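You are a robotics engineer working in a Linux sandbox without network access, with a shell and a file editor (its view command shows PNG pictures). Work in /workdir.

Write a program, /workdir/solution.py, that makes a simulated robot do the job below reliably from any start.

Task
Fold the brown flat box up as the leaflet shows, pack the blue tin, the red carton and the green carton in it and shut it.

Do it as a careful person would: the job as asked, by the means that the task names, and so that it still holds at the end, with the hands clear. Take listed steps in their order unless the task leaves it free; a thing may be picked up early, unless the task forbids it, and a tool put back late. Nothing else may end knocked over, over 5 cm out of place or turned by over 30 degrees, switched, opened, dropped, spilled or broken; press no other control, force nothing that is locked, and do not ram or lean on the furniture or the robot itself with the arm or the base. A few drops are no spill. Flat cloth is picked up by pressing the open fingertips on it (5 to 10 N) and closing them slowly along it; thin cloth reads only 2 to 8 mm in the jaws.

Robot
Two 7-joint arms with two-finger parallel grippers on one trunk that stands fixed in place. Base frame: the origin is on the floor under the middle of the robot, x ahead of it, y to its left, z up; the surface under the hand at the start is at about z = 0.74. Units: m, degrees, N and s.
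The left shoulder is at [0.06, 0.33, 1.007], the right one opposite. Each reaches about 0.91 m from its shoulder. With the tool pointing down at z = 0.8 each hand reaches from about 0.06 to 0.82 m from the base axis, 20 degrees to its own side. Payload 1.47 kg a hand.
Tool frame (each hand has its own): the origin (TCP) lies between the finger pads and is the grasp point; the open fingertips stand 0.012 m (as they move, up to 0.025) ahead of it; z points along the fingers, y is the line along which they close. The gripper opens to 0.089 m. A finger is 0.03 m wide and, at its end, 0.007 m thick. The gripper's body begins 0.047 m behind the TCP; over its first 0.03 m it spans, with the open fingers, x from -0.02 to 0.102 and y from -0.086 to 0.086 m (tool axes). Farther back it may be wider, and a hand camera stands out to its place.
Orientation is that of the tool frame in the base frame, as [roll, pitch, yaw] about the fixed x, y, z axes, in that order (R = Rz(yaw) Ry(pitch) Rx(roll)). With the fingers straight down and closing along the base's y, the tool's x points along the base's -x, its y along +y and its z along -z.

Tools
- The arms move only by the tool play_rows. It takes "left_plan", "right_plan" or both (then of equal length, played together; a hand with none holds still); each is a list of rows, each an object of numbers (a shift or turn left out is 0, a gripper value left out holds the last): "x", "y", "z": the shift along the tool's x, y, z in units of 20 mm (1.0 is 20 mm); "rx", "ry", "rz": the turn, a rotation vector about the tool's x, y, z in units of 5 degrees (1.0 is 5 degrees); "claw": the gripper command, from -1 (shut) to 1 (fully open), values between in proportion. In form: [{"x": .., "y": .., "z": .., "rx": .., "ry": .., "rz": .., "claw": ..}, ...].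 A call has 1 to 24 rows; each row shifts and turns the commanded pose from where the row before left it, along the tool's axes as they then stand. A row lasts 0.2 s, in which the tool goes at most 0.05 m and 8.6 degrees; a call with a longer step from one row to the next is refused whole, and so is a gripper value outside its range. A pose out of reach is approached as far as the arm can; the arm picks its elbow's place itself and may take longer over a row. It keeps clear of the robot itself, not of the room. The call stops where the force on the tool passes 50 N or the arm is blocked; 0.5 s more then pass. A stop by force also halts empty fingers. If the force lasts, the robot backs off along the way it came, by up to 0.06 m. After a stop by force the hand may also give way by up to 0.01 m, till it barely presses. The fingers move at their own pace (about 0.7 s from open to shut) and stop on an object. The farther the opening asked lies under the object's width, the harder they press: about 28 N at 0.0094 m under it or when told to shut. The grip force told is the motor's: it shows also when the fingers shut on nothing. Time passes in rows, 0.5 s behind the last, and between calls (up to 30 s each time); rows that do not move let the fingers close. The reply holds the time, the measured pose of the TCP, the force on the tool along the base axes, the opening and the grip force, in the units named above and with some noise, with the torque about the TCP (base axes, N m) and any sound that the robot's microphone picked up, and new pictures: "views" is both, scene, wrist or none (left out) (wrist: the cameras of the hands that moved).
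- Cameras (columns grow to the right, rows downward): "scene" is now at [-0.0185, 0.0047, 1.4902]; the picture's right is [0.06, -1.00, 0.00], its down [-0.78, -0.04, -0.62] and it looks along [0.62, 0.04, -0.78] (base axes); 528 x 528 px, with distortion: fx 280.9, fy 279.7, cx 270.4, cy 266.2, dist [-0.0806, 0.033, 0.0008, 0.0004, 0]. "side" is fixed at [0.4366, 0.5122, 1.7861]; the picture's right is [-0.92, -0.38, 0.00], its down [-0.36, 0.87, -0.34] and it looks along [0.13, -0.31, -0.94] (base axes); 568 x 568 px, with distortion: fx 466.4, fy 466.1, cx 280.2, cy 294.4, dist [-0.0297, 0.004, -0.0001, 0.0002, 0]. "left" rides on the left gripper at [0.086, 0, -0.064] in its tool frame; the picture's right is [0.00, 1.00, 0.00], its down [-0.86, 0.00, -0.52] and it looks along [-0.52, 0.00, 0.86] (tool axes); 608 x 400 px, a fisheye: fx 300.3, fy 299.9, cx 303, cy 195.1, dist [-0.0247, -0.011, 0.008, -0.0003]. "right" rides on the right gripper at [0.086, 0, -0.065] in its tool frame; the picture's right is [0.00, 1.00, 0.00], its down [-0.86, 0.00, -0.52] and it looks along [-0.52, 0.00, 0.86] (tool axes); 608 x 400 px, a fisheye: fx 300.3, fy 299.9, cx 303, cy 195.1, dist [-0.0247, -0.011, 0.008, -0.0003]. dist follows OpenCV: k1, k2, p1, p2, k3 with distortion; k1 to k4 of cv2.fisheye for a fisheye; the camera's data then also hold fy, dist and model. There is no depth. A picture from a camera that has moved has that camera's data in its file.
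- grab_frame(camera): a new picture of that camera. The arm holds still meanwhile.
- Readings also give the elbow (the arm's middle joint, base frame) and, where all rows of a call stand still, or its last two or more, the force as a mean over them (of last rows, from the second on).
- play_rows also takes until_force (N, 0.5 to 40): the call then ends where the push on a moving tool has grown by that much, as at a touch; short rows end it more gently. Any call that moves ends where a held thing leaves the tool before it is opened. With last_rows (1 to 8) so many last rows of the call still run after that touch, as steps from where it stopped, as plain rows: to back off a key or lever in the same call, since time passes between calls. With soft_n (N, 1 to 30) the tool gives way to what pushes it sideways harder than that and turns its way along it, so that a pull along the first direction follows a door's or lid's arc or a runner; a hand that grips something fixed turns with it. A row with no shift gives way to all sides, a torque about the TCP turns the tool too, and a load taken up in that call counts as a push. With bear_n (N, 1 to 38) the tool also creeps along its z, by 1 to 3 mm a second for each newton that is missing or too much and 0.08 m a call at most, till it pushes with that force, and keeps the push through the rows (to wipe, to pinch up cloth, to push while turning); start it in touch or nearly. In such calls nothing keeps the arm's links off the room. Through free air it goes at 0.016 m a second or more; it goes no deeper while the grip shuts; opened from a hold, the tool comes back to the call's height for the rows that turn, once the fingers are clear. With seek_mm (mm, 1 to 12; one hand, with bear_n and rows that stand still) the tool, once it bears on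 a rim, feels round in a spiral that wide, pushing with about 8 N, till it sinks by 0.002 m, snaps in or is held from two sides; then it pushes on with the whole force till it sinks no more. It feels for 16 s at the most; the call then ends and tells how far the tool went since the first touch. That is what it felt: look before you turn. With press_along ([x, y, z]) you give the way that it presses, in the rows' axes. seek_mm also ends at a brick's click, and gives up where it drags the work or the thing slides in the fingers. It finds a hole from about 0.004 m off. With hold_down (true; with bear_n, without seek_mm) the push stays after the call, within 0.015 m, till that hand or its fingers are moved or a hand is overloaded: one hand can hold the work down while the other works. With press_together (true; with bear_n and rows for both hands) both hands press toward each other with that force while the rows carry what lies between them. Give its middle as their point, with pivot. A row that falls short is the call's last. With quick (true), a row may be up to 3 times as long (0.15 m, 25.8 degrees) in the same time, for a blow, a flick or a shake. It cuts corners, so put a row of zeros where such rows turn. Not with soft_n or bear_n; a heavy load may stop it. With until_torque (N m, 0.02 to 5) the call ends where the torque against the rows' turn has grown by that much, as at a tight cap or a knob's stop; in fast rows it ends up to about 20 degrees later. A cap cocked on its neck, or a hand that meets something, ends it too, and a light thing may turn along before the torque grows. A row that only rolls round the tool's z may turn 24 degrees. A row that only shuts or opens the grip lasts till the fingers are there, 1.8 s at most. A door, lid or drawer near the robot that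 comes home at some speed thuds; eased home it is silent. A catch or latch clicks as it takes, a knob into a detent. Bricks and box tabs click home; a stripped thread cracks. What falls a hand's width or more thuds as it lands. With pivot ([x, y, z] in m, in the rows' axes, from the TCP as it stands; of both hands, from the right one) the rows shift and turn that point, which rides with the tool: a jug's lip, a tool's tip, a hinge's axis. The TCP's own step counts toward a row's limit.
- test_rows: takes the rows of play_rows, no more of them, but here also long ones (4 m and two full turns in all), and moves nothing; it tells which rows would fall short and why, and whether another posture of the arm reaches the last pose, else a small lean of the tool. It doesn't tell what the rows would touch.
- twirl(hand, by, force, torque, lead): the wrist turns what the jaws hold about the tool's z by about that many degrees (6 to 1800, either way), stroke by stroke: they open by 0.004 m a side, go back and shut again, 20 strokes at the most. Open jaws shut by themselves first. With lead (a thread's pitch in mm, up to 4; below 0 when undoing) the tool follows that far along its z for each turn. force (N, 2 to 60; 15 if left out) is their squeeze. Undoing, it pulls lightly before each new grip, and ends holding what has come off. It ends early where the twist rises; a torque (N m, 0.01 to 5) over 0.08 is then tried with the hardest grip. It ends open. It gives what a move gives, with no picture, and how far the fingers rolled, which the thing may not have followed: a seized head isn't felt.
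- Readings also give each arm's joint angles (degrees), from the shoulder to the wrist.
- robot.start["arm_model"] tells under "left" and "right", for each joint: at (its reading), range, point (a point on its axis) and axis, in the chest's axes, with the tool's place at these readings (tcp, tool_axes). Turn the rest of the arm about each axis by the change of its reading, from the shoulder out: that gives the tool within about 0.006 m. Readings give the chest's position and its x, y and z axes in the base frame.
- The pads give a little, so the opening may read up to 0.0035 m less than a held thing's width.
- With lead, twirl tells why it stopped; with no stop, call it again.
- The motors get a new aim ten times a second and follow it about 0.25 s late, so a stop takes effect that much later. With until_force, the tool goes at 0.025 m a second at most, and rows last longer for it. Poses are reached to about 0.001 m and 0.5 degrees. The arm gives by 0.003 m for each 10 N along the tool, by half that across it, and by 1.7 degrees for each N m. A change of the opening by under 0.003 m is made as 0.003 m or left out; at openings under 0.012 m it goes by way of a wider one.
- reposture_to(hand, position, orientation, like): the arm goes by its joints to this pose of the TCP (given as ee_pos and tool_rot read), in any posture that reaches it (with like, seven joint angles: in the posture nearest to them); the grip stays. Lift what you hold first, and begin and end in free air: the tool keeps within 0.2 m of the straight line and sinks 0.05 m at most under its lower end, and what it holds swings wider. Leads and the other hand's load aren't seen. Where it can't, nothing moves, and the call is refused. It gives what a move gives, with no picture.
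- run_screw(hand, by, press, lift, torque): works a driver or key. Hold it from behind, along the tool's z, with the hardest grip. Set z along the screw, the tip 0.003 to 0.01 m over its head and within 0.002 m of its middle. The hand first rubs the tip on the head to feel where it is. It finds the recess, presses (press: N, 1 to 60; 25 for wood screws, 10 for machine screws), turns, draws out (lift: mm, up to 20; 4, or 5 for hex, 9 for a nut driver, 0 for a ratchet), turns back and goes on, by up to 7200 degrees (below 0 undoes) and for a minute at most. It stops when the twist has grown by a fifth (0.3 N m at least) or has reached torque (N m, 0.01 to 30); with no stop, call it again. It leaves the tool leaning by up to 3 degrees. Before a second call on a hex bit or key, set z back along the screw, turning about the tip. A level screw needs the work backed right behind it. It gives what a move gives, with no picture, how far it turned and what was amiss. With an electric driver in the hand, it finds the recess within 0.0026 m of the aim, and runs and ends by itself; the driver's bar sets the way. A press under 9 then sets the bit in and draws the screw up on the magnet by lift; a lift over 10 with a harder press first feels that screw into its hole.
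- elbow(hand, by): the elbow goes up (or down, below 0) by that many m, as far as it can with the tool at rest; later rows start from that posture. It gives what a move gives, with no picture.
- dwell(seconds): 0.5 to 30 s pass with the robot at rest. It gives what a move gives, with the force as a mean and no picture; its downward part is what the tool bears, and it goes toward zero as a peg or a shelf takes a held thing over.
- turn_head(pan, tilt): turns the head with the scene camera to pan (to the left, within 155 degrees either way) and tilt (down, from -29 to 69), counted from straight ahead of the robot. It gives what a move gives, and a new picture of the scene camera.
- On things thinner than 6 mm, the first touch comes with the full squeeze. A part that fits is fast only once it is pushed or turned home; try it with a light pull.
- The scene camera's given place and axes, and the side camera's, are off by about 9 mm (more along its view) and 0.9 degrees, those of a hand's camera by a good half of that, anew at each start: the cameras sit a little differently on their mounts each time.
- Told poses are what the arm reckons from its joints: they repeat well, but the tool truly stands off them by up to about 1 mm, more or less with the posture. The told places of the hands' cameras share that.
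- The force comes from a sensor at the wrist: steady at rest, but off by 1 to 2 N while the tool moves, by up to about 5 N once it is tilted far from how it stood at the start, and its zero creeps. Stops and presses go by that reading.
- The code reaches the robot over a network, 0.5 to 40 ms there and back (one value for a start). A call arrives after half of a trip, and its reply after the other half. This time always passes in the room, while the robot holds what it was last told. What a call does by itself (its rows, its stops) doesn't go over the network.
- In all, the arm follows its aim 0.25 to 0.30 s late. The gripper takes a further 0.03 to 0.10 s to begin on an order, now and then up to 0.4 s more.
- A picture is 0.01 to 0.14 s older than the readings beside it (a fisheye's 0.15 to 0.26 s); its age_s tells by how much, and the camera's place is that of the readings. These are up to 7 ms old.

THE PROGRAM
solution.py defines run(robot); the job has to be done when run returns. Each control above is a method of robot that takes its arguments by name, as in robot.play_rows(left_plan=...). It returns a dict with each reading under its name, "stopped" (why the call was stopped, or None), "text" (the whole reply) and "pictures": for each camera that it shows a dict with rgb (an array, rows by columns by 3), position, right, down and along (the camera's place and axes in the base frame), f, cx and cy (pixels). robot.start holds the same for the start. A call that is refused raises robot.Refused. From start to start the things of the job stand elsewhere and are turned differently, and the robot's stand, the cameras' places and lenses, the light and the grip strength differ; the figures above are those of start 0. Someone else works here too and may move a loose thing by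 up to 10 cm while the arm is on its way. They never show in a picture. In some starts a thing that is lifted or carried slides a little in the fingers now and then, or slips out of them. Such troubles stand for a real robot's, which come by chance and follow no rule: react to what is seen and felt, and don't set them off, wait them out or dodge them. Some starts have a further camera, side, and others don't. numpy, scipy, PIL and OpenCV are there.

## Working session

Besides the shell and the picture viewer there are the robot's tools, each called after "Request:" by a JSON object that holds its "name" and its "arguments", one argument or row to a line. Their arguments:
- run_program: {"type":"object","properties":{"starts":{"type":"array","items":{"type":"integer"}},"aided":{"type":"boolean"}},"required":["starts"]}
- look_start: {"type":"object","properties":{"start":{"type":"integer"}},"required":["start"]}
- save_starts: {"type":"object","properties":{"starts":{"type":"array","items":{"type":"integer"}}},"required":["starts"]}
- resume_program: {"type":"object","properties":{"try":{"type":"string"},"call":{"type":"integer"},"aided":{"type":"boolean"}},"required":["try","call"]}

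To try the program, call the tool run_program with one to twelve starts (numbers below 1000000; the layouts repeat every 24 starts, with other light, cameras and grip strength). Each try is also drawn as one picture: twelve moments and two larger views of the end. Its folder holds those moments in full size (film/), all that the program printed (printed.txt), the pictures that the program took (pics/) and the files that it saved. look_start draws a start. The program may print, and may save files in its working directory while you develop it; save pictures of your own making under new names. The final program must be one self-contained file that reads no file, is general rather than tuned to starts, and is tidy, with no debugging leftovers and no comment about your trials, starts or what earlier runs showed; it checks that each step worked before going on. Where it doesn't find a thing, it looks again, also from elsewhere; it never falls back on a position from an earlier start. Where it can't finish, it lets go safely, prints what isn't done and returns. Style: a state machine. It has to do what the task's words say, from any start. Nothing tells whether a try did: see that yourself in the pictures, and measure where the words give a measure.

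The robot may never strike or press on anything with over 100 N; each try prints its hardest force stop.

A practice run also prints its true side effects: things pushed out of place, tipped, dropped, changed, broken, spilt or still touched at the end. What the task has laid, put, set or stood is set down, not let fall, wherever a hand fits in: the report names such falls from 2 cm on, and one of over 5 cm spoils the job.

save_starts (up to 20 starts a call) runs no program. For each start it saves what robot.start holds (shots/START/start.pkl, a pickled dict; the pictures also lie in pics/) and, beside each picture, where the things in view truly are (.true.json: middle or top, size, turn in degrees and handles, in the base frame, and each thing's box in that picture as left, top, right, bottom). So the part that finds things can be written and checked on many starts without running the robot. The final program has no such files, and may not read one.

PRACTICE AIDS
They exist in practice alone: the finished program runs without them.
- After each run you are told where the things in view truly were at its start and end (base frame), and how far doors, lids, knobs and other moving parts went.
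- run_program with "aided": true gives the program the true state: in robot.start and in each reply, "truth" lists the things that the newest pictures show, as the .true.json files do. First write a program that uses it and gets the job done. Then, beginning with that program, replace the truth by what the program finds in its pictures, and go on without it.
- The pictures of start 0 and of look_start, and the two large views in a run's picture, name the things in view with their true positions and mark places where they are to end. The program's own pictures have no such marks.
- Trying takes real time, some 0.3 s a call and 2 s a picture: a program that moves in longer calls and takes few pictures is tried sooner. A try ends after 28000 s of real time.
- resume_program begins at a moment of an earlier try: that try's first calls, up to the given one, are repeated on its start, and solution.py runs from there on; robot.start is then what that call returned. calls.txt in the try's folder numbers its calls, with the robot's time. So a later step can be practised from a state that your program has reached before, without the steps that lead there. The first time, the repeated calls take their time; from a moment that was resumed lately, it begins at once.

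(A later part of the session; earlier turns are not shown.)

```bash
cd /workdir; cat src/e_site.py; sed -n 1,330p src/f_job.py
```

```text
# ------------------------------------------------------- room on the table

def patch(*rectangles):
    """Points 20 mm apart at most that fill some rectangles (x from, x to, y from, y to)."""
    return [(x, y, 0) for x0, x1, y0, y1 in rectangles
            for x in np.linspace(x0, x1, (x1 - x0) // 20 + 2)
            for y in np.linspace(y0, y1, (y1 - y0) // 20 + 2)]


def stances(*hands):
    """Poses of a hand, each from its fingertips' place, its lean and that lean's heading."""
    return np.array([place(point, pointing(0, lean, toward)) for point, lean, toward in hands])


# What a stage of the work needs: some distance from the robot, free room for the card and the
# hands, the table under some points, and the most cramped and stretched poses of each arm in reach.
FOLDING = {
    "nearest": 340,
    "free": patch((-135, 140, 130, 325), (-150, 175, -140, 200), (175, 190, -100, 100),
                  (-100, 100, -185, -140), (-15, 70, -225, -185)),
    "borne": [(-70, -80, 0), (-60, 80, 0), (0, -195, 0)],
    "left": stances(((-134, 116, 20), 38, 98), ((-55, -76, 56), 25, 90), ((165, -25, 70), 0, 0),
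                    ((140, 116, 60), 16, 72)),
    "right": stances(((-30, -170, 90), 50, -90), ((-30, -130, 20), 30, 90), ((140, -116, 60), 16, -72)),
}
LIDDING = {
    "nearest": 404,
    "free": patch((-135, 140, -115, 325), (-20, 20, 325, 470)),
    "borne": [(-110, -85, 0), (-110, 85, 0), (-10, 330, 0)],
    "left": stances(((-125, 220, 120), 35, 100), ((-130, 205, 35), 0, 0), ((125, 240, 150), 30, 80)),
    "right": stances(((0, -90, 48), 35, -90), ((0, 39, 100), 0, 0), ((53, -28, 100), 0, 0)),
}
REACH = {"left": (185, 605), "right": (290, 615)}     # from the shoulder to the forearm's end


def laid(sites, points):
    """Where points in the box's frame are with the box at each site (rows of x, y and yaw)."""
    (x, y, yaw), (u, v, w) = sites.T[..., None], np.transpose(points)
    return np.dstack(np.broadcast_arrays(x + u * cos(yaw) - v * sin(yaw),
                                         y + u * sin(yaw) + v * cos(yaw), TABLE + w))


class Room:
    """What lies and stands round the blank, from the head camera's picture of the table."""

    PITCH = 4

    def __init__(self, sight, view, box, shoulders):
        self.shoulders = shoulders
        self.goods = {name: sight.find_goods(view, name, (450, -50), 400) for name in GOODS}
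        tones, places = sight.from_above(view, np.dstack([np.log(view.light + 10), 4 * view.warmth]),
                                         TABLE, (500, 100), 1600, self.PITCH)
        self.corner = places[0, 0, :2]
        edges = np.linalg.norm(np.dstack(np.gradient(tones, axis=(0, 1))), axis=2) > 0.068

        blank, rim = np.zeros(edges.shape, np.uint8), self.cells(folded(box, RIM_PANEL, RIM))
        for number in range(len(PANELS)):
            cv2.fillPoly(blank, [rim[RIM_PANEL == number, ::-1]], 1)
        seen, eye = cv2.dilate(blank, np.ones((7, 7))) == 0, view.pose[:3, 3]
        for shoulder in shoulders.values():
            hidden = eye + (shoulder - eye) * (TABLE - eye[2]) / (shoulder[2] - eye[2])
            seen &= np.linalg.norm(places - hidden, axis=2) > 230

        ahead = seen & (abs(places[..., 1]) < 350)
        lines = (cv2.dilate(np.uint8(edges), np.ones((3, 1))) & ahead).sum(axis=1)
        x = places[:, 0, 0]
        rims = x[(x < box["x"] - 60) & (lines > 0.85 * ahead.sum(axis=1))]
        self.brink = max(rims - 2 * self.PITCH, default=box["x"] - 150)
        edges &= seen & (places[..., 0] > self.brink + 4 * self.PITCH)
        self.clearance = self.PITCH * cv2.distanceTransform(np.uint8(~edges), cv2.DIST_L2, 5)

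    def cells(self, points):
        return np.int32(np.round((points[..., :2] - self.corner) / self.PITCH))

    def crowding(self, sites, points, margin):
        """How badly, at each site, these points come within a margin of other things."""
        rows, columns = np.moveaxis(self.cells(laid(sites, points)), -1, 0)
        short = np.clip(1 - self.clearance[rows, columns] / margin, 0, 1) ** 2
        return 30 * short.max(axis=1) + short.sum(axis=1)

    def site(self, box, needs):
        """The best place for the box that it can be slid to from where it is."""
        here = np.array([box["x"], box["y"], box["yaw"]])
        sites = np.mgrid[needs["nearest"]:620:8, 0:320:10, -30:31:3].reshape(3, -1).T
        cost = abs(sites - here) @ (0.004, 0.004, 0.02)
        cost += (np.clip(self.brink - laid(sites, needs["borne"])[..., 0], 0, None) ** 2).sum(1) / 25
        for side, (least, most) in REACH.items():
            wrists = [laid(sites, needs[side][:, :3] @ (0, 0, back - WRIST, 1)) for back in (0, 1)]
            arm = wrists[0] - self.shoulders[side]
            along = (arm * (wrists[1] - wrists[0])).sum(axis=2)
            reach = np.hypot(along, np.sqrt((arm ** 2).sum(axis=2) - along ** 2) - WRIST_OFFSET)
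            cost += ((reach - np.clip(reach, least, most)) ** 2).sum(axis=1) / 100
        sites, cost = sites[cost < cost.min() + 60], cost[cost < cost.min() + 60]
        cost += self.crowding(sites, needs["free"], 28)
        card = carry(np.linalg.inv(standing(box)), folded(box, RIM_PANEL, RIM))[::4]
        for part in (0.25, 0.5, 0.75):
            cost += self.crowding(here + part * (sites - here), card, 8) / 3
        return dict(zip(("x", "y", "yaw"), map(float, sites[np.argmin(cost)])))


# ----------------------------------------------------------------- the job

PLACE = {"x": 6, "y": 6, "yaw": 2}                # how far a box may be from where it was left
PINNED = {"x": 1, "y": 1, "yaw": 0.5}             # and one that has been held down meanwhile
SIDES = {"near side": 4, "far side": 4}
LID = {"back wall": 4, "lid": 4}
BITE = 2.5            # how far over the bottom of one of the goods the fingertips grip it
CARRYING = 100        # the height of the TCP at which it clears the walls, even after a slide

# How the floor is held down: the fingertip's spot, the hand's attitude, its force and its drag.
FROM_AFAR = (25, -20), pointing(-50, 34, 40), 30, -6 * X
FROM_THE_FRONT = (-25, -25), pointing(-85, 20, 230), 30, 6 * X
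FROM_BEHIND = (0, 52), pointing(-20, 33, 90), 26, -2 * Y
IN_THE_TRAY = (0, 0), pointing(-85, 18, 250), 30, 2 * Y


class Job:
    """The steps of the job. Each can be begun again once both hands have been taken clear."""

    def __init__(self, robot):
        self.body = Body(robot)
        self.left, self.right = self.body.hands
        self.sight = Sight()
        self.box = self.room = None
        self.attempt = 0
        self.carried = None           # which of the goods the right hand has taken, and where
        self.laid = set()             # those that have been set down in their places

    # .... moving and looking in the box's frame

    def at(self, point, attitude, spot=(0, 0, TIP)):
        return standing(self.box) @ place(point, attitude, spot)

    def top(self):
        return folded(self.box, RIM_PANEL, RIM)[:, 2].max() - TABLE

    def go(self, hand, pose, opening=None):
        """Takes a hand over the top of the box to a pose."""
        hand.travel(pose, self.top() + 55, opening)

    def spared(self, hand, camera, point):
        """The camera's heading nearest to this one that doesn't wind the wrist up to its stop."""
        wrist = hand.split(self.at(point, pointing(camera)))[2]
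        return camera + np.clip(wrist, -162, 162) - wrist

    def look(self, hand, point, camera, doubts=PLACE, opening=None):
        """Measures the box with a hand's camera. Gives the view."""
        self.go(hand, self.at(point, pointing(self.spared(hand, camera, point))), opening)
        views = self.body.views(hand.side)
        box = self.sight.locate(views, self.box, doubts)
        hits, share = self.sight.support(views, box)
        check(hits > 25 and share > 0.27, "the box is not seen where it was")
        moved = np.hypot(box["x"] - self.box["x"], box["y"] - self.box["y"])
        self.box = box
        check(moved < 12, "the box has been moved")
        return views[0]

    def need(self, name, least, most=120):
        check(least <= self.box[name] <= most, f"the {name} stands at {self.box[name]:.0f} degrees")

    def hold(self, hand, spot, attitude, force, drag):
        """Pins the box to the table with a fingertip on its floor."""
        if not hand.pressing:
            self.go(hand, self.at((*spot, CARD + 12), attitude), opening=0)
            check(hand.feel(self.at((*spot, CARD - 7), attitude), 3), "no floor under the finger")
            hand.press(force, standing(self.box)[:3, :3] @ drag)

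    def across(self, outward, hinge, along, attitude):
        """A finger's poses before a panel, by its reach beyond the hinge and its height."""
        def at(reach, z, aside=0):
            point = level(outward) * (hinge + reach) + level(outward + 90) * (along + aside) + z * Z
            return self.at(point, attitude, foremost(attitude, -level(outward)))
        return at

    def pry(self, hand, at, length, force, angle):
        """Lifts a panel off the table by the friction of a fingertip pressed on its edge."""
        self.go(hand, at(length + 8, 12), opening=0)
        away = (at(1, 0) - at(0, 0))[:3, 3]
        free, reach, low = hand.force, length + 8, -2
        hand.move([at(reach, 4), at(reach, low)], step=2)
        for push in range(6):
            missing, bearing = force - (hand.force - free) @ away, hand.force[2] - free[2]
            if missing < 1.5:
                break
            reach -= min(0.65 * missing, 6) + 5 * (push == 0)
            low += min(0.4 * (bearing - 2), 3) if bearing > 0.7 else -0.5 - hand.height
            hand.move([at(reach, low)], step=2)
        check(missing < 0.3 * force, "the panel's edge is not felt")
        off = (hand.pose - at(length - 0.4, 0))[:3] @ (0, 0, TIP, 1) @ away
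        hand.move([at(reach * cos(a), low + (length + 3 * reach) / 4 * sin(a))
                   for a in np.linspace(0, angle, 21)[1:]])
        hand.move([at(length + 8, hand.height)], step=max(8, length / 8))
        self.box["x"], self.box["y"], _ = standing(self.box)[:3, 3] + off * away

    def push_up(self, hand, at, length):
        """Pushes a panel whose edge is off the table upright."""
        outside = length + max(8, length / 10)
        hand.travel(at(outside, 16), 0, opening=0)
        hand.move([at(outside, 4)], step=4)
        hand.move([at((0.98 * length - 1) * cos(a) + 1.5 * sin(a), max(0.85 * length * sin(a) - 5, 4))
                   for a in range(5, 91, 5)], step=25)

    # .... the steps

    def stand_back(self):
        """Both arms to a known posture, clear of the head camera's view."""
        spots = {hand: np.array([330, 345 * hand.outward, TABLE + 380]) for hand in self.body.hands}
        with suppress(Trouble):
            self.body.together({hand: shift(spot) @ pointing(60 * hand.outward)
                                for hand, spot in spots.items()}, OPEN)
        for hand, spot in spots.items():
            self.body.call("reposture_to", hand=hand.side, position=(spot / 1000).tolist(),
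                           orientation=[180, 0, 60 * hand.outward], like=[0, -45, 0, 130, 0, 90, 60])
            hand.aim = hand.pose

    def survey(self):
        """Pictures of the box from four sides."""
        over = shift(np.clip(self.box["x"], 400, 540), np.clip(self.box["y"], 100, 220),
                     TABLE + max(0, self.top() - 130))
        views = []
        for poses in ((((0, 170, 200), 60), ((-20, -130, 200), -60)),
                      (((60, 110, 180), -30), ((-150, -120, 180), 160))):
            self.body.together({hand: over @ place(point, pointing(camera))
                                for hand, (point, camera) in zip(self.body.hands, poses)})
            views += self.body.views("left", "right")
        return views

    def find_blank(self):
        self.stand_back()
        self.body.call("turn_head", pan=(10, -10, 30)[self.attempt % 3], tilt=58)
        views = self.body.views("scene")
        self.sight = Sight()
        flat = dict(dict.fromkeys(PANELS, 0.0), x=500, y=150, yaw=0)
        self.box = self.sight.search(views[0], flat, range(-180, 180, 3), 650)
        views += self.survey()
        self.box = self.sight.calibrate(views, self.box)
        check(min(self.sight.support([view], self.box)[1] for view in views) > 0.4,
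              "the flat box is not found")
        self.room = Room(self.sight, views[0], self.box,
                         {hand.side: hand.shoulder for hand in self.body.hands})

    def fold_side(self, s):
        holder, hand = self.body.hands[::-s]
        name = f"{SIDE[s]} side"
        along, aside = (20, 15) if s == NEAR else (-25, 80)
        self.hold(holder, *(FROM_AFAR if s == NEAR else FROM_THE_FRONT))
        self.look(hand, (s * 160, -30, 65), 180, {**PLACE, name: 1})
        camera = self.spared(hand, self.spared(hand, 180, (s * 150, s * along, 0)),
                             (s * 85, s * (along + aside), 0))
        at = self.across(90 - 90 * s, HINGE_X, along, pointing(camera))

        def over(a):
            return at(38 * cos(a) + 1.5 * sin(a), 1.5 + 38 * sin(a) - 1.5 * cos(a), aside)

        if self.box[name] < 18:
            self.pry(hand, at, WALL, 16, 55)
        self.push_up(hand, at, WALL)
        hand.move([at(1.5, 36, aside)] + [over(a) for a in (100, 110, 120, 130, 139)], step=15)
        self.body.wait(6)
        pushing = hand.force
        hand.move([over(a) for a in (120, 105, 90)] + [at(24, 38, aside)])
        check(np.linalg.norm(pushing - hand.force) > 1.5, f"the {name} was not felt")
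        self.box[name] = 78

    def slide(self, needs):
        """Takes the box by its near side and slides it to where there is the room that it needs."""
        hand, site = self.right, self.room.site(self.box, needs)
        leftmost = max(self.box, site, key=lambda box: box["y"])
        self.go(self.left, standing(leftmost) @ place((60, 220, 130), pointing(30)))
        leaning = shift(-20 * cos(self.box["near side"]), 0, 0)
        grip = place((-HINGE_X, -15, 20), pointing(90))
        self.go(hand, standing(self.box) @ leaning @ grip, opening=45)
        hand.grip(0)
        check(1 < hand.opening < 6, "the near side is not between the fingers")
        self.box["x"], self.box["y"], _ = (standing(self.box) @ leaning)[:3, 3]
        hand.move([standing({name: self.box[name] + part * (site[name] - self.box[name])
                             for name in site}) @ grip for part in (0.25, 0.5, 0.75, 1)], 15, 4)
        self.box.update(site)
        hand.grip(40)

    def fold_ear(self, s, e):
        name = f"{SIDE[s]} {END[e]} ear"
        if e == BACK:
            hand = self.left
            most, camera, lean = (168, 90, 15) if s == FAR else (160, 0, 38)
            self.hold(self.right, *FROM_THE_FRONT)
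        else:
            hand, most, camera, lean = self.right, 145, -90, 15
            if not self.left.pressing:
                self.look(hand, (0, -150, 130), camera, PLACE | SIDES)
                self.hold(self.left, *FROM_BEHIND)
        attitude = turn(Y, 5 * s) @ pointing(self.spared(hand, camera, (s * 104, e * 150, 0)), lean, 90 * e)

        def at(a, back=0):
            along, normal = np.array([[-s * sin(a), e * cos(a), 0], [s * cos(a), e * sin(a), 0]])
            point = (s * 104, e * EAR_Y, 20) + 38 * along + (1.5 + back) * normal
            return self.at(point, attitude, foremost(attitude, -normal) * np.array([1, 1.7, 1]) - 5 * Z)

        self.go(hand, at(0, 18), opening=0)
        free = hand.weigh()
        hand.move([at(0), at(20)], step=15)
        check(np.linalg.norm(hand.weigh() - free) > 0.4, f"the {name} is not felt")
        hand.move([at(a) for a in (*range(30, most - 9, 15), most - 7, most)])
        self.body.wait(5)
        hand.move([at(a) for a in (135, 120, 105, 90, 70)])
        self.box.update({name: 93 if e == BACK else 81, f"{SIDE[s]} side": 74})

    def raise_front(self):
        hand = self.right
        self.hold(self.left, *FROM_BEHIND)
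        at = self.across(-90, HINGE_Y, 0, pointing(self.spared(hand, -90, (0, INNER_END, 0))))
        if self.box["front wall"] < 8:
            self.pry(hand, at, 102, 11, 42)
        self.push_up(hand, at, 102)
        hand.move([at(40, 82), at(95, 90)], step=15)
        self.box["front wall"] = 40
        self.look(hand, (0, -170, 150), -45, {**PINNED, **SIDES, "front wall": 15}, 50)
        self.need("front wall", 25, 60)

    def bend_inner_wall(self):
        """Breaks the crease of the inner wall, which the rolling alone wouldn't bend."""
        hand, rest = self.right, self.box["front wall"]
        self.hold(self.left, *FROM_BEHIND)

        def at(front, bend, back=0):
            inner = min(0.87 * bend, 100)
            folds = {"front wall": front, "wall top": bend - inner, "inner wall": inner}
            return (standing(self.box) @ folding("inner wall", folds)
                    @ place((-30, -156 - back, CARD / 2), aligned(X, Y)))

        begun = self.box["inner wall"] + self.box["wall top"]
        if begun < 50:
            self.go(hand, at(rest, begun, 40), opening=50)
            hand.move([at(rest, begun)], step=15)
            hand.grip(0)
            check(1 < hand.opening < 6, "the inner wall is not between the fingers")
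            hand.move([at(rest * (1 - bend / 118), bend) for bend in np.linspace(begun, 120, 13)[1:]])
            self.body.wait(5)
            hand.move([at(0.8 * (120 - bend), bend) for bend in range(112, 63, -8)])
            hand.grip(30)
            hand.move([at(44, 64, 45)], step=15)
            self.box.update({"front wall": 38, "inner wall": 66})

    def roll_over(self):
        """Takes the front wall and its inner wall between the fingers and closes them up."""
        hand = self.right
        self.hold(self.left, *FROM_BEHIND)

        def jaws(outer, inner):
            span = np.subtract(inner, outer)
            opening = np.linalg.norm(span)
            spot = (0, opening / 2, tip_ahead(opening))
            return self.at((55, *outer), pointing(0, heading(span), -90), spot), opening

        def ease(goal, opening=None):
            coax(hand.move, [goal], step=5, spin=5, openings=[opening])

        self.go(hand, jaws((-148, 33), (-104, 109))[0], opening=88)
        hand.move([jaws((-125, 20), (-81, 96))[0]], step=10)
        hand.move([jaws((-82, 27), (-38, 103))[0]], step=6)
        path, openings = zip(*[jaws((-82, 27), inner)
                               for inner in np.linspace((-38, 103), (-49, 78), 8)[1:]])
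        with suppress(LostHold):
            hand.move(path, step=2, spin=3, openings=openings)
        for tips in (((-82, 22), (-50, 58)), ((-82, 20), (-54, 40)),
                     ((-82.5, 20), (-60, 28)), ((-83, 19), (-67, 20))):
            goal, opening = jaws(*tips)
            ease(shift(0, 0, -4) @ goal)
            ease(hand.aim, opening)
        self.box.update({"front wall": 90, "wall top": 55, "inner wall": 122})
        coax(self.left.release)
        for tips, opening in ((((-83, 17), (-70, 17)), 18), (((-83, 8), (-73, 8)), 13)):
            ease(jaws(*tips)[0])
            ease(hand.aim, 0)
            thickness = hand.opening
            ease(hand.aim, opening)
        check(7 < thickness < 13, "the front wall is not doubled between the fingers")
        self.latch(ease)

    def latch(self, ease):
        """One hand presses the rolled wall down while the other eases its tabs into their slots."""
        ridge = pointing(90, 25, 90)
        clicks = self.body.clicks
        coax(self.go, self.left, self.at((-55, -76, 66), ridge))
        coax(self.left.move, [self.at((-55, -76, 56), ridge)], step=5)
        coax(self.left.press, 28)
        for opening in (14, 12, 16, 14):
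            if self.body.clicks < clicks + 2:
                ease(self.right.aim, 0)
                ease(self.right.aim, opening)
        check(self.body.clicks >= clicks + 2, "the tabs have not clicked home")
        ease(self.right.aim, 30)
        self.left.release()
        self.box.update({"wall top": 81, "inner wall": 98, "near side": 89, "far side": 89,
                         "near front ear": 90, "far front ear": 90})

    def hold_tray(self):
        if not self.right.pressing:
            self.look(self.left, (0, 230, self.top() + 60), 90)
            self.hold(self.right, *IN_THE_TRAY)

    def on_lid(self, back, lid, point, attitude, spot=(0, 0, TIP)):
        """A pose at a point of the flat lid, with the back wall and the lid at some angles."""
        folds = {"back wall": back, "lid": lid}
        return standing(self.box) @ folding("lid", folds) @ place(point, attitude, spot)

    def steer_lid(self, most, rest):
        """Takes the flap by its free edge, and by it brings the back wall, the lid and the flap
        to some angles for a while. Lets go at the angles to which they spring back."""
        hand, names = self.left, ("back wall", "lid", "flap")

        def at(back, lid, flap, off=0):
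            along = Y * cos(flap) + Z * sin(flap)
            point = (30, FLAP_Y, CARD / 2) + (16 + off) * along
            return self.on_lid(back, lid, point, aligned(X, -along))

        begun = [self.box[name] for name in names]
        self.hold_tray()
        self.go(hand, at(*begun, 45), opening=70)
        hand.move([at(*begun)], step=15)
        hand.grip(0)
        hand.move([at(*folds) for folds in np.linspace(begun, most, 21)[1:]])
        check(1 < hand.opening < 6, "the flap is not between the fingers")
        self.body.wait(5)
        hand.move([at(*folds) for folds in np.linspace(most, rest, 11)[1:]])
        hand.grip(30)
        hand.move([at(*rest, 60)], step=15)
        self.box.update(zip(names, rest))
```

```bash
cd /workdir; sed -n 331,620p src/f_job.py; cat src/g_run.py
```

```text
    def see_lid(self):
        self.look(self.left, (-40, 200, self.top() + 60), 160, {**PINNED, "back wall": 3, "lid": 12}, 60)

    def raise_back(self):
        """Gets the lid's end off the table, then lifts the back wall upright by it."""
        hand, length = self.left, FLAP_END - LID_Y
        at = self.across(90, LID_Y, 0, pointing(90))
        self.hold_tray()
        if self.box["back wall"] + self.box["lid"] < 15:
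            self.pry(hand, at, length, 7, 55)
        if self.box["back wall"] + self.box["lid"] < 30:
            self.push_up(hand, at, length)
            hand.move([at(70, 150), at(170, 160)], step=25)
            self.box["lid"] = 32
            self.see_lid()
            self.need("lid", 24, 60)
        self.steer_lid((95, 17, 0), (40, 28, 0))
        self.see_lid()
        self.need("lid", 3, 40)

    def bend_wing(self, s):
        hand, name = self.left, f"{SIDE[s]} wing"
        rest, lid, begun = self.box["back wall"], self.box["lid"], max(self.box[name], 0)

        def at(a, off=0):
            late = np.clip((a - 70) / 55, 0, 1)
            tilt, wing = 6 + 29 * late, s * X * cos(a) + Z * sin(a)
            point = (s * WING_X, LID_Y + 122 - 8 * late + off, CARD / 2) + (27 + 5 * late) * wing
            back = np.interp(a, (begun, begun + 60), (rest, max(rest, 72 - lid)))
            return self.on_lid(back, lid, point, aligned(
                s * (wing * cos(tilt) - Y * sin(tilt)), -Y * cos(tilt) - wing * sin(tilt)))

        if begun < 55:
            self.hold_tray()
            self.go(hand, at(begun, 50), opening=60)
            hand.move([at(begun)], step=15)
            hand.grip(0)
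            hand.move([at(a) for a in np.r_[np.arange(begun + 7, 71, 7), 75:131:5]])
            check(1 < hand.opening < 6, f"the {name} is not between the fingers")
            self.body.wait(2)
            hand.move([at(a) for a in range(123, 70, -7)])
            hand.grip(30)
            hand.move([at(74, 60)], step=15)
            self.box[name] = 72

    def bend_flap(self):
        """The lid sinks while the flap is folded, so that the hand stays upright."""
        if self.box["flap"] < 60:
            self.steer_lid((1, 9, 125), (4, 21, 72))

    def flatten_wing(self, s):
        """Presses a wing down on the lid, so that it springs back no farther than upright."""
        hand, name, attitude = self.left, f"{SIDE[s]} wing", pointing(90)

        def at(a, raised, radius, out=0):
            folds = {panel: raised * self.box[panel] for panel in ("back wall", "lid")}
            x, z = WING_X + out + radius * cos(a) + 1.5 * sin(a), 1.5 + radius * sin(a) - 1.5 * cos(a)
            point = carry(folding("lid", folds), (s * x, LID_Y + 85, z))
            return self.at(point, attitude, foremost(attitude, -s * X))

        self.hold_tray()
        self.go(hand, at(70, 1, 20, 20), opening=0)
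        free = hand.force
        hand.move([at(90, 1, 22), at(105, 0.7, 26), at(120, 0.3, 29), at(135, 0, 31),
                   at(148, 0, 31, -2), at(160, 0, 31, -3)], step=8)
        self.body.wait(5)
        pushing = hand.force
        hand.move([at(135, 0, 31), at(110, 0, 31), at(90, 0.5, 31), at(78, 0.5, 31, 8)], step=15)
        check(np.linalg.norm(pushing - free) > 1.8, f"the {name} is not felt")
        self.box.update({name: 88, "back wall": 3, "lid": 5})

    def raise_lid(self):
        """Stands the lid up again, which the folding of the wings has laid back."""
        self.steer_lid((56, 14, 72), (11, 15, 70))
        self.see_lid()
        self.need("lid", 5, 40)

    def see_closely(self, name):
        """True if one of the goods lies flat where it was last seen or nearby, under the right hand."""
        hand, found = self.right, self.room.goods[name]
        for _ in range(3):
            if found:
                middle, yaw = found
                hand.travel(place((*middle, TABLE + 90), lengthwise(yaw)), 125, GOODS[name][0][1] + 16)
                found = self.sight.find_goods(self.body.views("right")[0], name, middle, 180)
                self.room.goods[name] = found or (middle, yaw)
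                if found and np.linalg.norm(found[0] - middle) < 25:
                    return True
        return False

    def see_from_above(self, name):
        """Finds one of the goods however it lies: near its last place, else anywhere on the table."""
        hand, found = self.right, self.room.goods[name]
        for _ in range(4):
            if found:
                middle = found[0]
                hand.travel(place((*middle, TABLE + 290), pointing(70, 22, -110), CAMERA), 200, OPEN)
                found = self.sight.find_goods(self.body.views("right")[0], name, middle, 200, flat=False)
                self.room.goods[name] = found
                if found and np.linalg.norm(found[0] - middle) < 40:
                    return
            else:
                hand.travel(place((330, -345, TABLE + 300), pointing(-60)), 200)
                views = self.body.views("scene", "right")
                for flat, view in product((True, False), views):
                    found = found or self.sight.find_goods(view, name, (450, -50), 400, flat)
        raise Trouble(f"the {name} is not found")

    def outline(self, name, breadth=1):
        """Points along the two long sides of one of the goods, or between them."""
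        (middle, yaw), (length, width, _) = self.room.goods[name], GOODS[name][0]
        return [middle + (along * length * level(yaw) + across * width * level(yaw + 90))[:2] / 2
                for along in np.linspace(-1, 1, 7) for across in (-breadth, breadth)]

    def drag_clear(self, name):
        """Drags one of the goods by its top, away from what it leans on or lies too close to."""
        hand, (middle, yaw) = self.right, self.room.goods[name]
        rim = folded(self.box, RIM_PANEL, RIM)
        obstacles = np.vstack([rim[rim[:, 2] > TABLE + 30, :2],
                               [(self.room.brink, middle[1] + y) for y in range(-120, 121, 20)],
                               *[self.outline(other) for other, found in self.room.goods.items()
                                 if found and other != name]])

        def room(way):
            spots = [spot + part * way[:2] for spot in self.outline(name, 0) for part in (0.5, 1)]
            return np.log(np.clip(cdist(spots, obstacles).min(axis=1), 5, 90)).sum()

        way = max((length * level(angle) for length in (25, 55) for angle in range(0, 360, 15)), key=room)
        hand.travel(place((*middle, TABLE + 95), lengthwise(yaw)), 125, opening=0)
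        check(hand.feel(place((*middle, TABLE + 12), lengthwise(yaw)), 2), f"the {name} is not felt")
        self.body.play({hand: hand.rows([hand.aim] * 3 + [shift(way) @ hand.aim], 2.7)}, bear_n=4)
        hand.aim = hand.pose
        self.room.goods[name] = middle + way[:2], yaw

    def straddle(self, name):
        """True if the right hand's fingers go down to the ground on both sides of one of the goods."""
        hand, (middle, yaw) = self.right, self.room.goods[name]
        tips = (0, 0, tip_ahead(GOODS[name][0][1]))
        hand.move([place((*middle, TABLE + 70), lengthwise(yaw), tips)], step=25)
        hand.feel(place((*middle, TABLE - 4), lengthwise(yaw), tips), 2)
        if hand.height > 11:
            return False
        hand.move([place((*middle, TABLE + hand.height + BITE), lengthwise(yaw), tips)], step=10)
        return True

    def lies_at(self, name, middle):
        """True if the right hand's camera sees one of the goods with its middle there."""
        found = self.sight.find_goods(self.body.views("right")[0], name, middle, 120)
        return found and np.linalg.norm(found[0] - middle) < 6

    def pick(self, name):
        hand, width = self.right, GOODS[name][0][1]
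        tried, down = np.inf, False
        for _ in range(6):
            flat = self.see_closely(name)
            if not flat:
                self.see_from_above(name)
                flat = self.see_closely(name)
            middle = self.room.goods[name][0]
            unmoved = np.linalg.norm(middle - tried) < 5
            if not flat or (unmoved and not down):
                self.drag_clear(name)
                tried = np.inf
                continue
            tried, down = middle, self.straddle(name)
            if down and (unmoved or self.lies_at(name, middle)):
                hand.grip(width - 10)
                check(abs(hand.opening - width) < 4, f"the {name} is not between the fingers")
                self.carried = name, hand.aim
                return
        raise Trouble(f"the fingers don't go down beside the {name}")

    def set_down(self, pose, slack):
        """Lowers what the right hand carries till it stands, at most some way over a pose."""
        hand = self.right
        hand.travel(shift(0, 0, 70) @ pose, CARRYING)
        check(hand.holds, "what was carried has slipped out")
        hand.feel(shift(0, 0, -8) @ pose, 2, step=5)
        check(hand.pose[2, 3] < pose[2, 3] + slack, "something is in the way")
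        hand.grip(hand.opening + 6)
        self.room.goods[self.carried[0]] = hand.pose[:2, 3], heading(hand.pose[:, 0])
        self.carried = None
        hand.move([shift(0, 0, 90) @ pose], step=25)

    def watch_tray(self):
        """The left hand makes sure, from over the lid, that the tray is still where it was."""
        box = self.box
        self.look(self.left, (30, 225, self.top() + 55), 45, PLACE | LID, OPEN)
        self.box = box

    def packed(self, name):
        (middle, yaw), spot = self.room.goods[name], carry(standing(self.box), (*GOODS[name][1], 0))
        return np.linalg.norm(middle - spot[:2]) < 8 and abs(wrap(2 * (yaw - self.box["yaw"]))) < 14

    def pack(self, *names):
        """Sees to it that these goods lie in their places in the tray."""
        for name in names:
            if name not in self.laid:
                (_, width, _), spot = GOODS[name]
                self.laid.discard(name)
                self.pick(name)
                self.watch_tray()
                self.set_down(self.at((*spot, CARD + BITE), pointing(0), (0, 0, tip_ahead(width))), 19)
                self.laid.add(name)
        view = self.look(self.right, (0, 0, 160), 0, PLACE | LID)
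        for name in names:
            found = self.sight.find_goods(view, name, standing(self.box)[:2, 3], 150)
            self.room.goods[name] = found or self.room.goods[name]
            if not (found and self.packed(name)):
                self.laid.discard(name)
        check(self.laid == set(names), "not everything lies in its place")

    def hold_ridge(self):
        """Sets a slanting fingertip on the front wall's outer edge, which it finds by touch."""
        hand, attitude = self.right, pointing(-90, 35, -90)
        hand.travel(self.at((0, RIDGE_Y - 8, 82), attitude), 125, opening=0)
        self.watch_tray()
        for _ in range(3):
            hand.move([self.at((0, RIDGE_Y - 1, RIDGE_Z + 8), attitude)], step=15)
            check(hand.feel(self.at((0, RIDGE_Y - 1, RIDGE_Z - 9), attitude), 3), "no wall under the finger")
            _, y, z = carry(np.linalg.inv(standing(self.box)) @ hand.pose, (0, 0, TIP))
            off = y - RIDGE_Y - (z - RIDGE_Z) * cos(35) / sin(35)
            self.box["x"], self.box["y"], _ = carry(standing(self.box), off * Y)
            if abs(off) < 1.5:
                break
        hand.move([shift(0, 0, -4) @ hand.aim])

    def shut(self):
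        """The left hand pushes the lid over. The right one holds the tray and guides the flap in."""
        left, right = self.body.hands

        def behind(y, z, lean=38):
            return self.at((0, y, z), pointing(90, lean, 90), (-FINGER, 0, TIP))

        def closing(a):
            """The finger slides away from the hinge, so that its drag holds the back wall up."""
            along, normal = Z * cos(a) - Y * sin(a), Y * cos(a) + Z * sin(a)
            point = (0, HINGE_Y, WALL + 1.5) + np.interp(a, (10, 40, 72), (8, 30, 105)) * along
            attitude = pointing(90, 25, 90)
            return self.at(point - 1.5 * normal, attitude, foremost(attitude, -normal))

        self.hold_ridge()
        self.go(left, behind(315, 36), opening=0)
        left.move([behind(*point) for point in ((250, 36), (235, 70), (205, 105), (175, 130))], 20)
        left.move([behind(143, 85), behind(120, 52), behind(108, 50), behind(98, 54, 32), closing(10)], 10)
        self.body.wait(5)
        left.move([closing(a) for a in range(15, 41, 5)])
        for a in (48, 56, 65):
            check(not left.feel(closing(a), 12, step=5), "the lid's wings don't go in")
        right.move([turn(level(self.box["yaw"]), -27, carry(right.aim, (0, 0, TIP))) @ right.aim], spin=3)
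        for a in (69, 73, 77, 80):
            check(not left.feel(closing(a), 12, step=5), "the flap doesn't go in")
        right.move([shift(8 * Z - 6 * level(self.box["yaw"] + 90)) @ right.aim,
                    self.at((0, -125, 85), pointing(-90, 8, -90))], step=10)
        left.move([closing(a) for a in (85, 90, 93)], step=4)
        self.body.wait(8)
        left.move([shift(0, 0, 20) @ left.aim], step=5)
        self.box.update({"back wall": 88, "lid": 89, "flap": 90})
        right.travel(self.at((-40, -220, 130), pointing(-60)), 115)
        self.look(left, (-60, 40, 150), 160, {**PLACE, "back wall": 3, "lid": 8})
        check(self.box["back wall"] + self.box["lid"] > 170, "the lid stands open")

    # .... after trouble

    def let_go(self):
        """Puts back what is carried, lets go of the card and draws both hands out."""
        for hand in self.body.hands:
            hand.aim = hand.pose
        if self.carried and self.right.holds:
            coax(self.set_down, self.carried[1], np.inf)
        if self.carried:
            self.room.goods[self.carried[0]], self.carried = (self.right.pose[:2, 3], 0), None
        for hand in sorted(self.body.hands, key=lambda hand: hand.pressing):
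            with suppress(Trouble):
                if 1 < hand.opening < 55:
                    hand.grip(60)
            with suppress(Trouble):
                hand.move([hand.aim @ shift(0, 0, -np.clip(170 - hand.height, 0, 60))], step=15)
                hand.move([shift(0, 0, max(170 - hand.height, 0)) @ hand.aim], step=25)

    def find_again(self, panels):
        """Looks anew for the box and the folds of some panels, from afar and from close by."""
        self.stand_back()
        self.box = self.sight.search(self.body.views("scene")[0], self.box,
                                     self.box["yaw"] + np.arange(-39, 40, 3), 150)
        views = self.survey()
        self.stand_back()
        self.box = self.sight.locate(views, self.box, dict(ROUGH, **dict.fromkeys(panels, 40)))
        check(self.sight.support(views, self.box)[1] > 0.3, "the box is not found")


# ------------------------------------------------------- the state machine

# Each state of the work: what it is for, its step with its arguments, and the panels it turns.
STEPS = [
    ("find the flat box", Job.find_blank, [], []),
    ("fold the near side", Job.fold_side, [NEAR], ["near side"]),
    ("slide the blank into free room", Job.slide, [FOLDING], ["near side"]),
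    ("fold the far side", Job.fold_side, [FAR], ["far side"]),
    ("fold the far back ear", Job.fold_ear, [FAR, BACK], ["far side"]),
    ("fold the near back ear", Job.fold_ear, [NEAR, BACK], ["near side"]),
    ("fold the far front ear", Job.fold_ear, [FAR, FRONT], ["far side"]),
    ("fold the near front ear", Job.fold_ear, [NEAR, FRONT], ["near side"]),
    ("raise the front wall", Job.raise_front, [], ["front wall"]),
    ("bend the inner wall", Job.bend_inner_wall, [], ["front wall", "inner wall"]),
    ("roll the front wall over", Job.roll_over, [], ["front wall", "inner wall"]),
    ("slide the tray", Job.slide, [LIDDING], []),
    ("raise the back wall", Job.raise_back, [], ["back wall", "lid"]),
    ("bend the near wing", Job.bend_wing, [NEAR], ["back wall", "lid", "near wing"]),
    ("bend the far wing", Job.bend_wing, [FAR], ["back wall", "lid", "far wing"]),
    ("fold the flap", Job.bend_flap, [], ["back wall", "lid", "flap"]),
    ("fold the far wing", Job.flatten_wing, [FAR], ["back wall", "lid", "far wing"]),
    ("fold the near wing", Job.flatten_wing, [NEAR], ["back wall", "lid", "near wing"]),
    ("raise the lid", Job.raise_lid, [], ["back wall", "lid"]),
    ("pack the blue tin", Job.pack, ["blue tin"], ["back wall", "lid"]),
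    ("pack the red carton", Job.pack, ["blue tin", "red carton"], ["back wall", "lid"]),
    ("pack the green carton", Job.pack, list(GOODS), ["back wall", "lid"]),
    ("shut the lid", Job.shut, [], ["back wall", "lid"]),
]
TRIES = 4


def run(robot):
    job, step, state = Job(robot), 0, "work"
    while state != "end":
        name, action, arguments, panels = STEPS[step]
        try:
            if state == "work":
                action(job, *arguments)
                step, job.attempt = step + 1, 0
                state = "work" if step < len(STEPS) else "end"
            elif state == "let go":
                job.let_go()
                state = "look again" if job.room else "work"
            elif state == "look again":
                job.find_again(panels)
                state = "work"
        except Trouble as trouble:
            print(f"Trouble in '{name}': {trouble}")
            job.attempt += 1
            state = "let go" if job.attempt < TRIES else "end"
    job.let_go()
    with suppress(Trouble):
        job.stand_back()
    for name, *_ in STEPS[step:]:
        print(f"Not done: {name}")
```

```bash
cd /workdir; cat B; cat LL; cat dev/debug.py; cat dev/x3.py
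```

```text
#!/usr/bin/env python3
"""./B final | ./B [until=N] [tries=N] [from=RUN:STEP] [x=extra.py]"""
import sys,glob,pickle,zlib,base64,os,subprocess
os.chdir('/workdir'); s=''.join(open(f).read() for f in sorted(glob.glob('src/?_*.py')))
o=dict(a.split('=') for a in sys.argv[1:] if '=' in a)
if 'final' not in sys.argv:
    s+=open('dev/debug.py').read()+f"UNTIL={o.get('until',99)}\nTRIES={o.get('tries','TRIES')}\n"
    if 'from' in o:
        r,i=o['from'].split(':'); st=pickle.loads(zlib.decompress(open(f'runs/{r}/states.pkl','rb').read()))[int(i)]
        s+=f"RESUME={base64.b64encode(zlib.compress(pickle.dumps(st)))!r}\n"; print('resume',r,'call',st['n'])
    if 'x' in o: s+=open(o['x']).read()
open('solution.py','w').write(s); subprocess.run('python3 -c "import solution"; date',shell=True)
#!/bin/bash
# LL run first-step [last-step]: brief log of those steps
./L $1 | awk -v a="$2" -v b="${3:-99}" '/^## /{print;f=0} /^== /{f=($2>=a&&$2<=b)} f' | grep -vE 'wait/views|views/|stand_|togeth|let_go' | sed -E 's/the commanded pose is now the measured one//; s/\(the readings are from after the stop\)//; s/ +/ /g' | cut -c1-${W:-190}


# ---- development only
import time, sys, pickle, zlib, base64, traceback, builtins
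np.set_printoptions(precision=1, suppress=True, linewidth=220)
_T0=time.time(); _LOG=None
def log(*a):
    global _LOG
    _LOG=_LOG or open('log.txt','w'); _LOG.write(' '.join(str(x) for x in a)+'\n'); _LOG.flush()
def print(*a):
    if not a[0].startswith('Not done'): log('!!',*a); builtins.print(*a)
NAMES={'left side':'near side','right side':'far side','left front ear':'near front ear','right front ear':'far front ear','left back ear':'near back ear','right back ear':'far back ear','front wall':'front wall','wall top':'wall top','inner wall':'inner wall','back wall':'back wall','lid':'lid','left lid wing':'near wing','right lid wing':'far wing','lid flap':'flap'}
SHORT=dict(zip(NAMES.values(),'NS FS NFE FFE NBE FBE FW WT IW BW LID NW FWG FL'.split()))
class D: T={}; ang={}; shown={}; n=0; job=None; box=None; looks=[]; last=np.zeros(3); step=''
def true_box():
    T=D.T; P=[];Q=[]
    for k,p in (('left side',(-101.5,0)),('right side',(101.5,0)),('front wall',(0,-81.6)),('back wall',(0,81.6))):
        if 'brown flat box '+k in T: P.append(p); Q.append(np.array(T['brown flat box '+k]['pivot'][:2])*1000)
    b=T['brown flat box']; P.append((0,0)); Q.append(np.array(b['centre'][:2])*1000)
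    P=np.array(P,float);Q=np.array(Q); p=P-P.mean(0); q=Q-Q.mean(0)
    yaw=np.degrees(np.arctan2((p[:,0]*q[:,1]-p[:,1]*q[:,0]).sum(),(p*q).sum())) if len(P)>2 else b['yaw']
    x,y=Q.mean(0)-turn(Z,yaw)[:2,:2]@P.mean(0); return dict(x=x,y=y,yaw=yaw)
def note_truth(r):
    if 'truth' not in r: return ''
    D.T={t['name']:t for t in r['truth']}; out=''
    if 'brown flat box' in D.T: D.box=true_box()
    for k,v in NAMES.items():
        if 'brown flat box '+k in D.T: D.ang[v]=D.T['brown flat box '+k]['now']
    if D.box and 'brown flat box lid' in D.T and 'brown flat box back wall' not in D.T:
        p,c=(carry(np.linalg.inv(standing(D.box)),1000*np.array(D.T['brown flat box lid'][k])) for k in('pivot','centre'))
        D.ang['back wall']=heading((c-p)[1:])-D.ang['lid']
    for v,a in D.ang.items():
        if abs(a-D.shown.get(v,0))>1.4: D.shown[v]=a; out+=f" {SHORT[v]}={a:.0f}"
    if 'brown flat box' in D.T and D.job.box:
        d=np.linalg.inv(standing(D.job.box))@standing(D.box); e=np.r_[d[:2,3],heading(d[:,0])]; b=D.T['brown flat box']
        if abs(e-D.last).max()>1.2: D.last=e; out+=f" box{e}"
        out+=(f" tilt{b['tilt']}" if b['tilt'] else '')
    return out
_call=Body.call
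def _logged(self,name,**a):
    r=_call(self,name,**a); D.n+=1
    open('joints.txt','a').write(f"{D.n} {' '.join(str(q) for h in('left','right') for q in [*self.reading[h+'_joint angles'],self.reading[h+'_grip_width']])}\n")
    f=sys._getframe(1); names=[]
    while f: names.append(f.f_code.co_name); f=f.f_back
    names=[n for n in names if n not in('play','call','_logged','_step','run','<lambda>','_look','<listcomp>')]
    s=f"{D.n} {names[0][:6]}/{names[1][:8]} t{self.reading['time']:.0f}"
    if name=='grab_frame': s+=' pic '+a['camera']
    else:
        I=np.linalg.inv(standing(D.job.box)) if D.job.box else shift(0,0,-740)
        for h in (self.left,self.right):
            F=I[:3,:3]@h.force
            if h.side+'_plan' in a or np.linalg.norm(F)>2.5 and not h.pressing or name=='dwell' and a['seconds']>1:
                s+=f" {h.side[0].upper() if h.side+'_plan' in a else h.side[0]}{carry(I@h.pose,(0,0,tip_ahead(h.opening)))} F{F}"+(f" w{h.opening:.1f}" if h.opening>.8 else '')+(f" g{h.read('gripper_force'):.0f}" if h.opening>30 and h.read('gripper_force')>1 else '')
                q=np.array(h.read('joint angles'))
                if abs(q[[0,2,4,6]]).max()>168 or q[3]>174 or q[3]<50: s+=f" q{q.round().astype(int)}"
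    extra=[l for l in r['text'].split('\n') if l and not l.startswith(('stops so far','time','left_','right_','chest','head ','stopped','left joints','right joints')) and name not in('grab_frame','turn_head')]
    log(' '.join(s.split()).replace('[ ','['),('TOUCH' if 'as was asked' in r['stopped'] else 'STOP '+r['stopped']) if r.get('stopped') else '',extra or '','|'+note_truth(r))
    return r
Body.call=_logged
def keep(**k):
    k['views']=[(v.camera,dict(v.lens,rgb=cv2.imencode('.png',v.lens['rgb'])[1])) for v in k['views']]
    D.looks.append(dict(k,n=D.n,step=D.step,mounts=dict(D.job.sight.mounts),true=dict(D.ang,**(D.box or {})),T=D.T)); pickle.dump(D.looks,open('looks.pkl','wb'))
_locate=Sight.locate
def _loc(self,views,guess,doubts):
    box=_locate(self,views,guess,doubts); keep(views=views,guess=dict(guess),doubts=doubts,box=dict(box)); true=dict(D.ang,**(D.box or {})); h,sh=self.support(views,box)
    log(f'LOOK {len(D.looks)-1} {h}/{sh:.2f}',*[f"{SHORT.get(k,k)} {guess[k]:.0f}>{box[k]:.1f}"+(f"({box[k]-true[k]:+.1f})" if k in true else '') for k in doubts]); return box
Sight.locate=_loc
_cal=Sight.calibrate
def _c(self,views,guess):
    box=_cal(self,views,guess); keep(views=views,guess=guess,box=dict(box),doubts=None)
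    log('CAL',*[f"{k} {box[k]:.1f}"+(f"({box[k]-D.box[k]:+.1f})" if D.box else '') for k in ROUGH],[round(float(self.support([v],box)[1]),2) for v in views]); return box
Sight.calibrate=_c
_fg=Sight.find_goods
def _f(self,view,name,near,radius,flat=True):
    g=_fg(self,view,name,near,radius,flat); t=D.T.get(name)
    if D.job.room: keep(views=[view],name=name,near=near,radius=radius,doubts=None)
    log('GOODS',name,'' if flat else 'askew',f"tilt{t['tilt']}" if t and t.get('tilt') else '',g and np.r_[g[0],g[1]],g and t and np.r_[g[0]-1000*np.array(t['centre'][:2]),wrap(2*(g[1]-t['yaw']))/2]); return g
Sight.find_goods=_f
_site=Room.site
def _s(self,box,needs): p=_site(self,box,needs); log('SITE',p,'brink',self.brink); return p
Room.site=_s
RESUME=None; UNTIL=99; SAVED={}
_ji=Job.__init__
def _j(self,robot):
    D.job=self
    if RESUME:
        st=pickle.loads(zlib.decompress(base64.b64decode(RESUME))); robot.start={**st['reading'],**robot.start}
    _ji(self,robot)
    if RESUME:
        self.box,self.sight.mounts,self.laid,D.n,D.ang,D.box=st['box'],st['mounts'],set(list(GOODS)[:max(st['i']-19,0)]),st['n'],st['ang'],st['tbox']; D.shown=dict(D.ang)
        self.room=Room.__new__(Room); self.room.__dict__.update(st['room']); D.first=st['i']
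        for h,(aim,p) in zip(self.body.hands,st['hands']): h.aim,h.pressing=aim,p
    note_truth(robot.start)
Job.__init__=_j
class Enough(BaseException): pass
def _wrap(i,name,action):
    def _step(job,*a):
        if i<getattr(D,'first',0): return
        D.first=0
        if i>UNTIL: raise Enough
        D.step=name; log(f'== {i} {name} call {D.n} try {job.attempt} real {time.time()-_T0:.0f}')
        if job.room and not job.attempt:
            SAVED[i]=dict(i=i,n=D.n,box=dict(job.box),mounts=dict(job.sight.mounts),room=dict(job.room.__dict__,clearance=np.uint8(np.minimum(job.room.clearance,255)),goods=dict(job.room.goods)),hands=[(h.aim,h.pressing) for h in job.body.hands],ang=dict(D.ang),tbox=D.box,reading={k:v for k,v in job.body.reading.items() if k not in('pictures','truth')})
            open('states.pkl','wb').write(zlib.compress(pickle.dumps(SAVED)))
        action(job,*a)
    return _step
STEPS=[(s[0],_wrap(i,s[0],s[1]),*s[2:]) for i,s in enumerate(STEPS)]
_run=run
def run(robot):
    try: _run(robot)
    except Enough: pass
    except Exception: log('!! CRASH',traceback.format_exc())
    log('END',{SHORT[k]:round(v) for k,v in D.ang.items()},'real',round(time.time()-_T0))

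# ---- drops on purpose, to try the recovery
DROPS={(358,163):(-100,-60,10),(351,159):(-70,-150,-90),(404,93):(-20,-85,-40),(425,197):(-200,-5,-75)}
_sd=Job.set_down; _dropped=set()
def _set_down(self,pose,slack):
    name=self.carried[0]; key=min(DROPS,key=lambda k:np.hypot(k[0]-D.looks[0]['box']['x'],k[1]-D.looks[0]['box']['y']))
    if name not in _dropped:
        _dropped.add(name); y=DROPS[key][list(GOODS).index(name)]; h=self.right
        a,b=(shift(0,0,TABLE+CARRYING-p[2,3])@p for p in(h.aim,pose)); way=[a]+h.way(a,b)
        I=np.linalg.inv(standing(self.box)); p=min(way,key=lambda p:abs((I@p)[1,3]-y)); v=b[:3,3]-a[:3,3]
        p=shift(v*(y-(I@p)[1,3])/(I[:3,:3]@v)[1])@p
        h.travel(p,CARRYING); h.grip(h.opening+10); self.body.wait(1); t=D.T.get(name)
        log('!! DROP',name,y,t and (carry(I,1000*np.array(t['centre'])),t.get('tilt'),t['yaw']))
        raise LostHold('dropped on purpose')
    _sd(self,pose,slack)
Job.set_down=_set_down
```

```bash
cd /workdir; ./LL 046_start9 8 8 | cut -c1-220; echo ------; ./LL 046_start12 8 9 | cut -c1-220
```

```text
## /workdir/runs/046_start9
== 8 raise the front wall call 104 try 0 real 493
105 move/travel t221 R[0.1 -207.7 11.3] F[0. -0.3 0.2] |
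106 move/pry t223 R[0.2 -206.9 -0.1] F[-1.8 -1.9 6. ] |
107 move/pry t225 R[1. -198.9 0.1] F[-0. -4.5 3.7] |
108 move/pry t226 R[1. -198.8 0.2] F[-3.1 -11.3 7.1] |
109 move/pry t230 R[0.7 -167.6 63.2] F[0. 0.1 0. ] | FW=3 WT=3 IW=-2
110 move/pry t232 R[0.4 -206.4 63.1] F[-0.1 0.1 0.2] |
111 move/travel t233 R[0. -209.1 15.5] F[0. -0.3 0.3] |
112 move/push_up t234 R[0.2 -209.5 4.1] F[0.1 0.3 0.1] |
113 move/push_up t238 R[1.1 -98.6 83.2] F[0.6 -2.2 3. ] | FW=57 WT=55 IW=12
114 move/raise_fr t240 R[-0.2 -192.4 89.8] F[-0.6 0.1 0.3] | FW=24 WT=25 IW=1
115 move/travel t242 R[-0.1 -170.7 151.6] F[-0.1 0.1 0.1] w50.4 |
LOOK 4 88/0.71 x 348>347.5(-1.1) y 308>308.5(+0.5) yaw 12>12.2(+0.4) NS 74>76.1(+1.3) FS 74>75.9(+0.2) FW 40>38.5(+14.6)
------
## /workdir/runs/046_start12
== 8 raise the front wall call 105 try 0 real 509
106 move/travel t229 R[0.8 -206.4 12. ] F[0.2 0.3 -0.1] |
107 move/pry t231 R[-0.2 -206.5 -0.1] F[-1.7 -1.2 5.5] |
108 move/pry t233 R[1. -198.6 -0.1] F[-2. -4.8 5.8] |
109 move/pry t234 R[1. -198.6 0. ] F[-3. -10.8 5.2] |
110 move/pry t238 R[1.1 -171.6 64.4] F[-0.9 -6.9 3.1] | FW=26 WT=18 IW=14
111 move/pry t240 R[-0. -207.1 63.1] F[-0. 0.4 -0.5] | FW=5 WT=2 IW=-1
112 move/travel t241 R[0.2 -208.8 14.8] F[-0.2 0.2 -0.7] |
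113 move/push_up t242 R[-0.1 -208.4 3. ] F[0.2 0.4 -0.6] |
114 move/push_up t247 R[0.5 -98.9 81.1] F[0.4 -1.9 0.8] | FFE=87 FW=81 WT=17 IW=6 NFE=87
115 move/raise_fr t249 R[0.1 -192.2 89.1] F[0.1 0.5 -0.6] | FFE=82 FW=38 WT=9 IW=1 NFE=82
116 move/travel t251 R[0.2 -170.3 150.4] F[0.4 0.4 -0.6] w49.9 |
LOOK 4 90/0.68 x 365>364.5(-0.3) y 301>301.2(+1.2) yaw 9>9.0(+0.0) NS 74>75.8(+1.0) FS 74>75.6(+0.6) FW 40>42.9(+5.4)
== 9 bend the inner wall call 118 try 0 real 573
119 move/travel t255 R[-29.6 -167.3 79.5] F[0.2 0.2 -0.7] w49.9 |
120 move/bend_inn t257 R[-30.3 -137.4 52.3] F[0.3 0.1 -0.7] w49.9 |
121 move/grip t259 R[-29.8 -136.4 51.4] F[1.4 -0.9 -0.7] w2.9 | FW=42 WT=4 IW=-4
122 move/bend_inn t262 R[-29.8 -127.7 22. ] F[-0.8 -4.1 3.9] w3.2 | FW=1 WT=23 IW=95
123 wait/bend_inn t267 l[0.2 52.5 5.8] F[0.8 0.5 27.3] r[-29.8 -127.7 21.6] F[-0.6 -3.8 3. ] w3.2 | IW=97
124 move/bend_inn t269 R[-30. -114.1 59. ] F[1. -1.7 -0.5] w2.9 | FW=45 WT=11 IW=53
125 move/grip t270 R[-30.2 -113.4 58.8] F[-0.3 0.2 -0.6] w29.9 | FW=33
126 move/bend_inn t272 R[-29.8 -100.8 101.5] F[-0.1 0.5 -0.9] w29.9 | FW=23 IW=55
```

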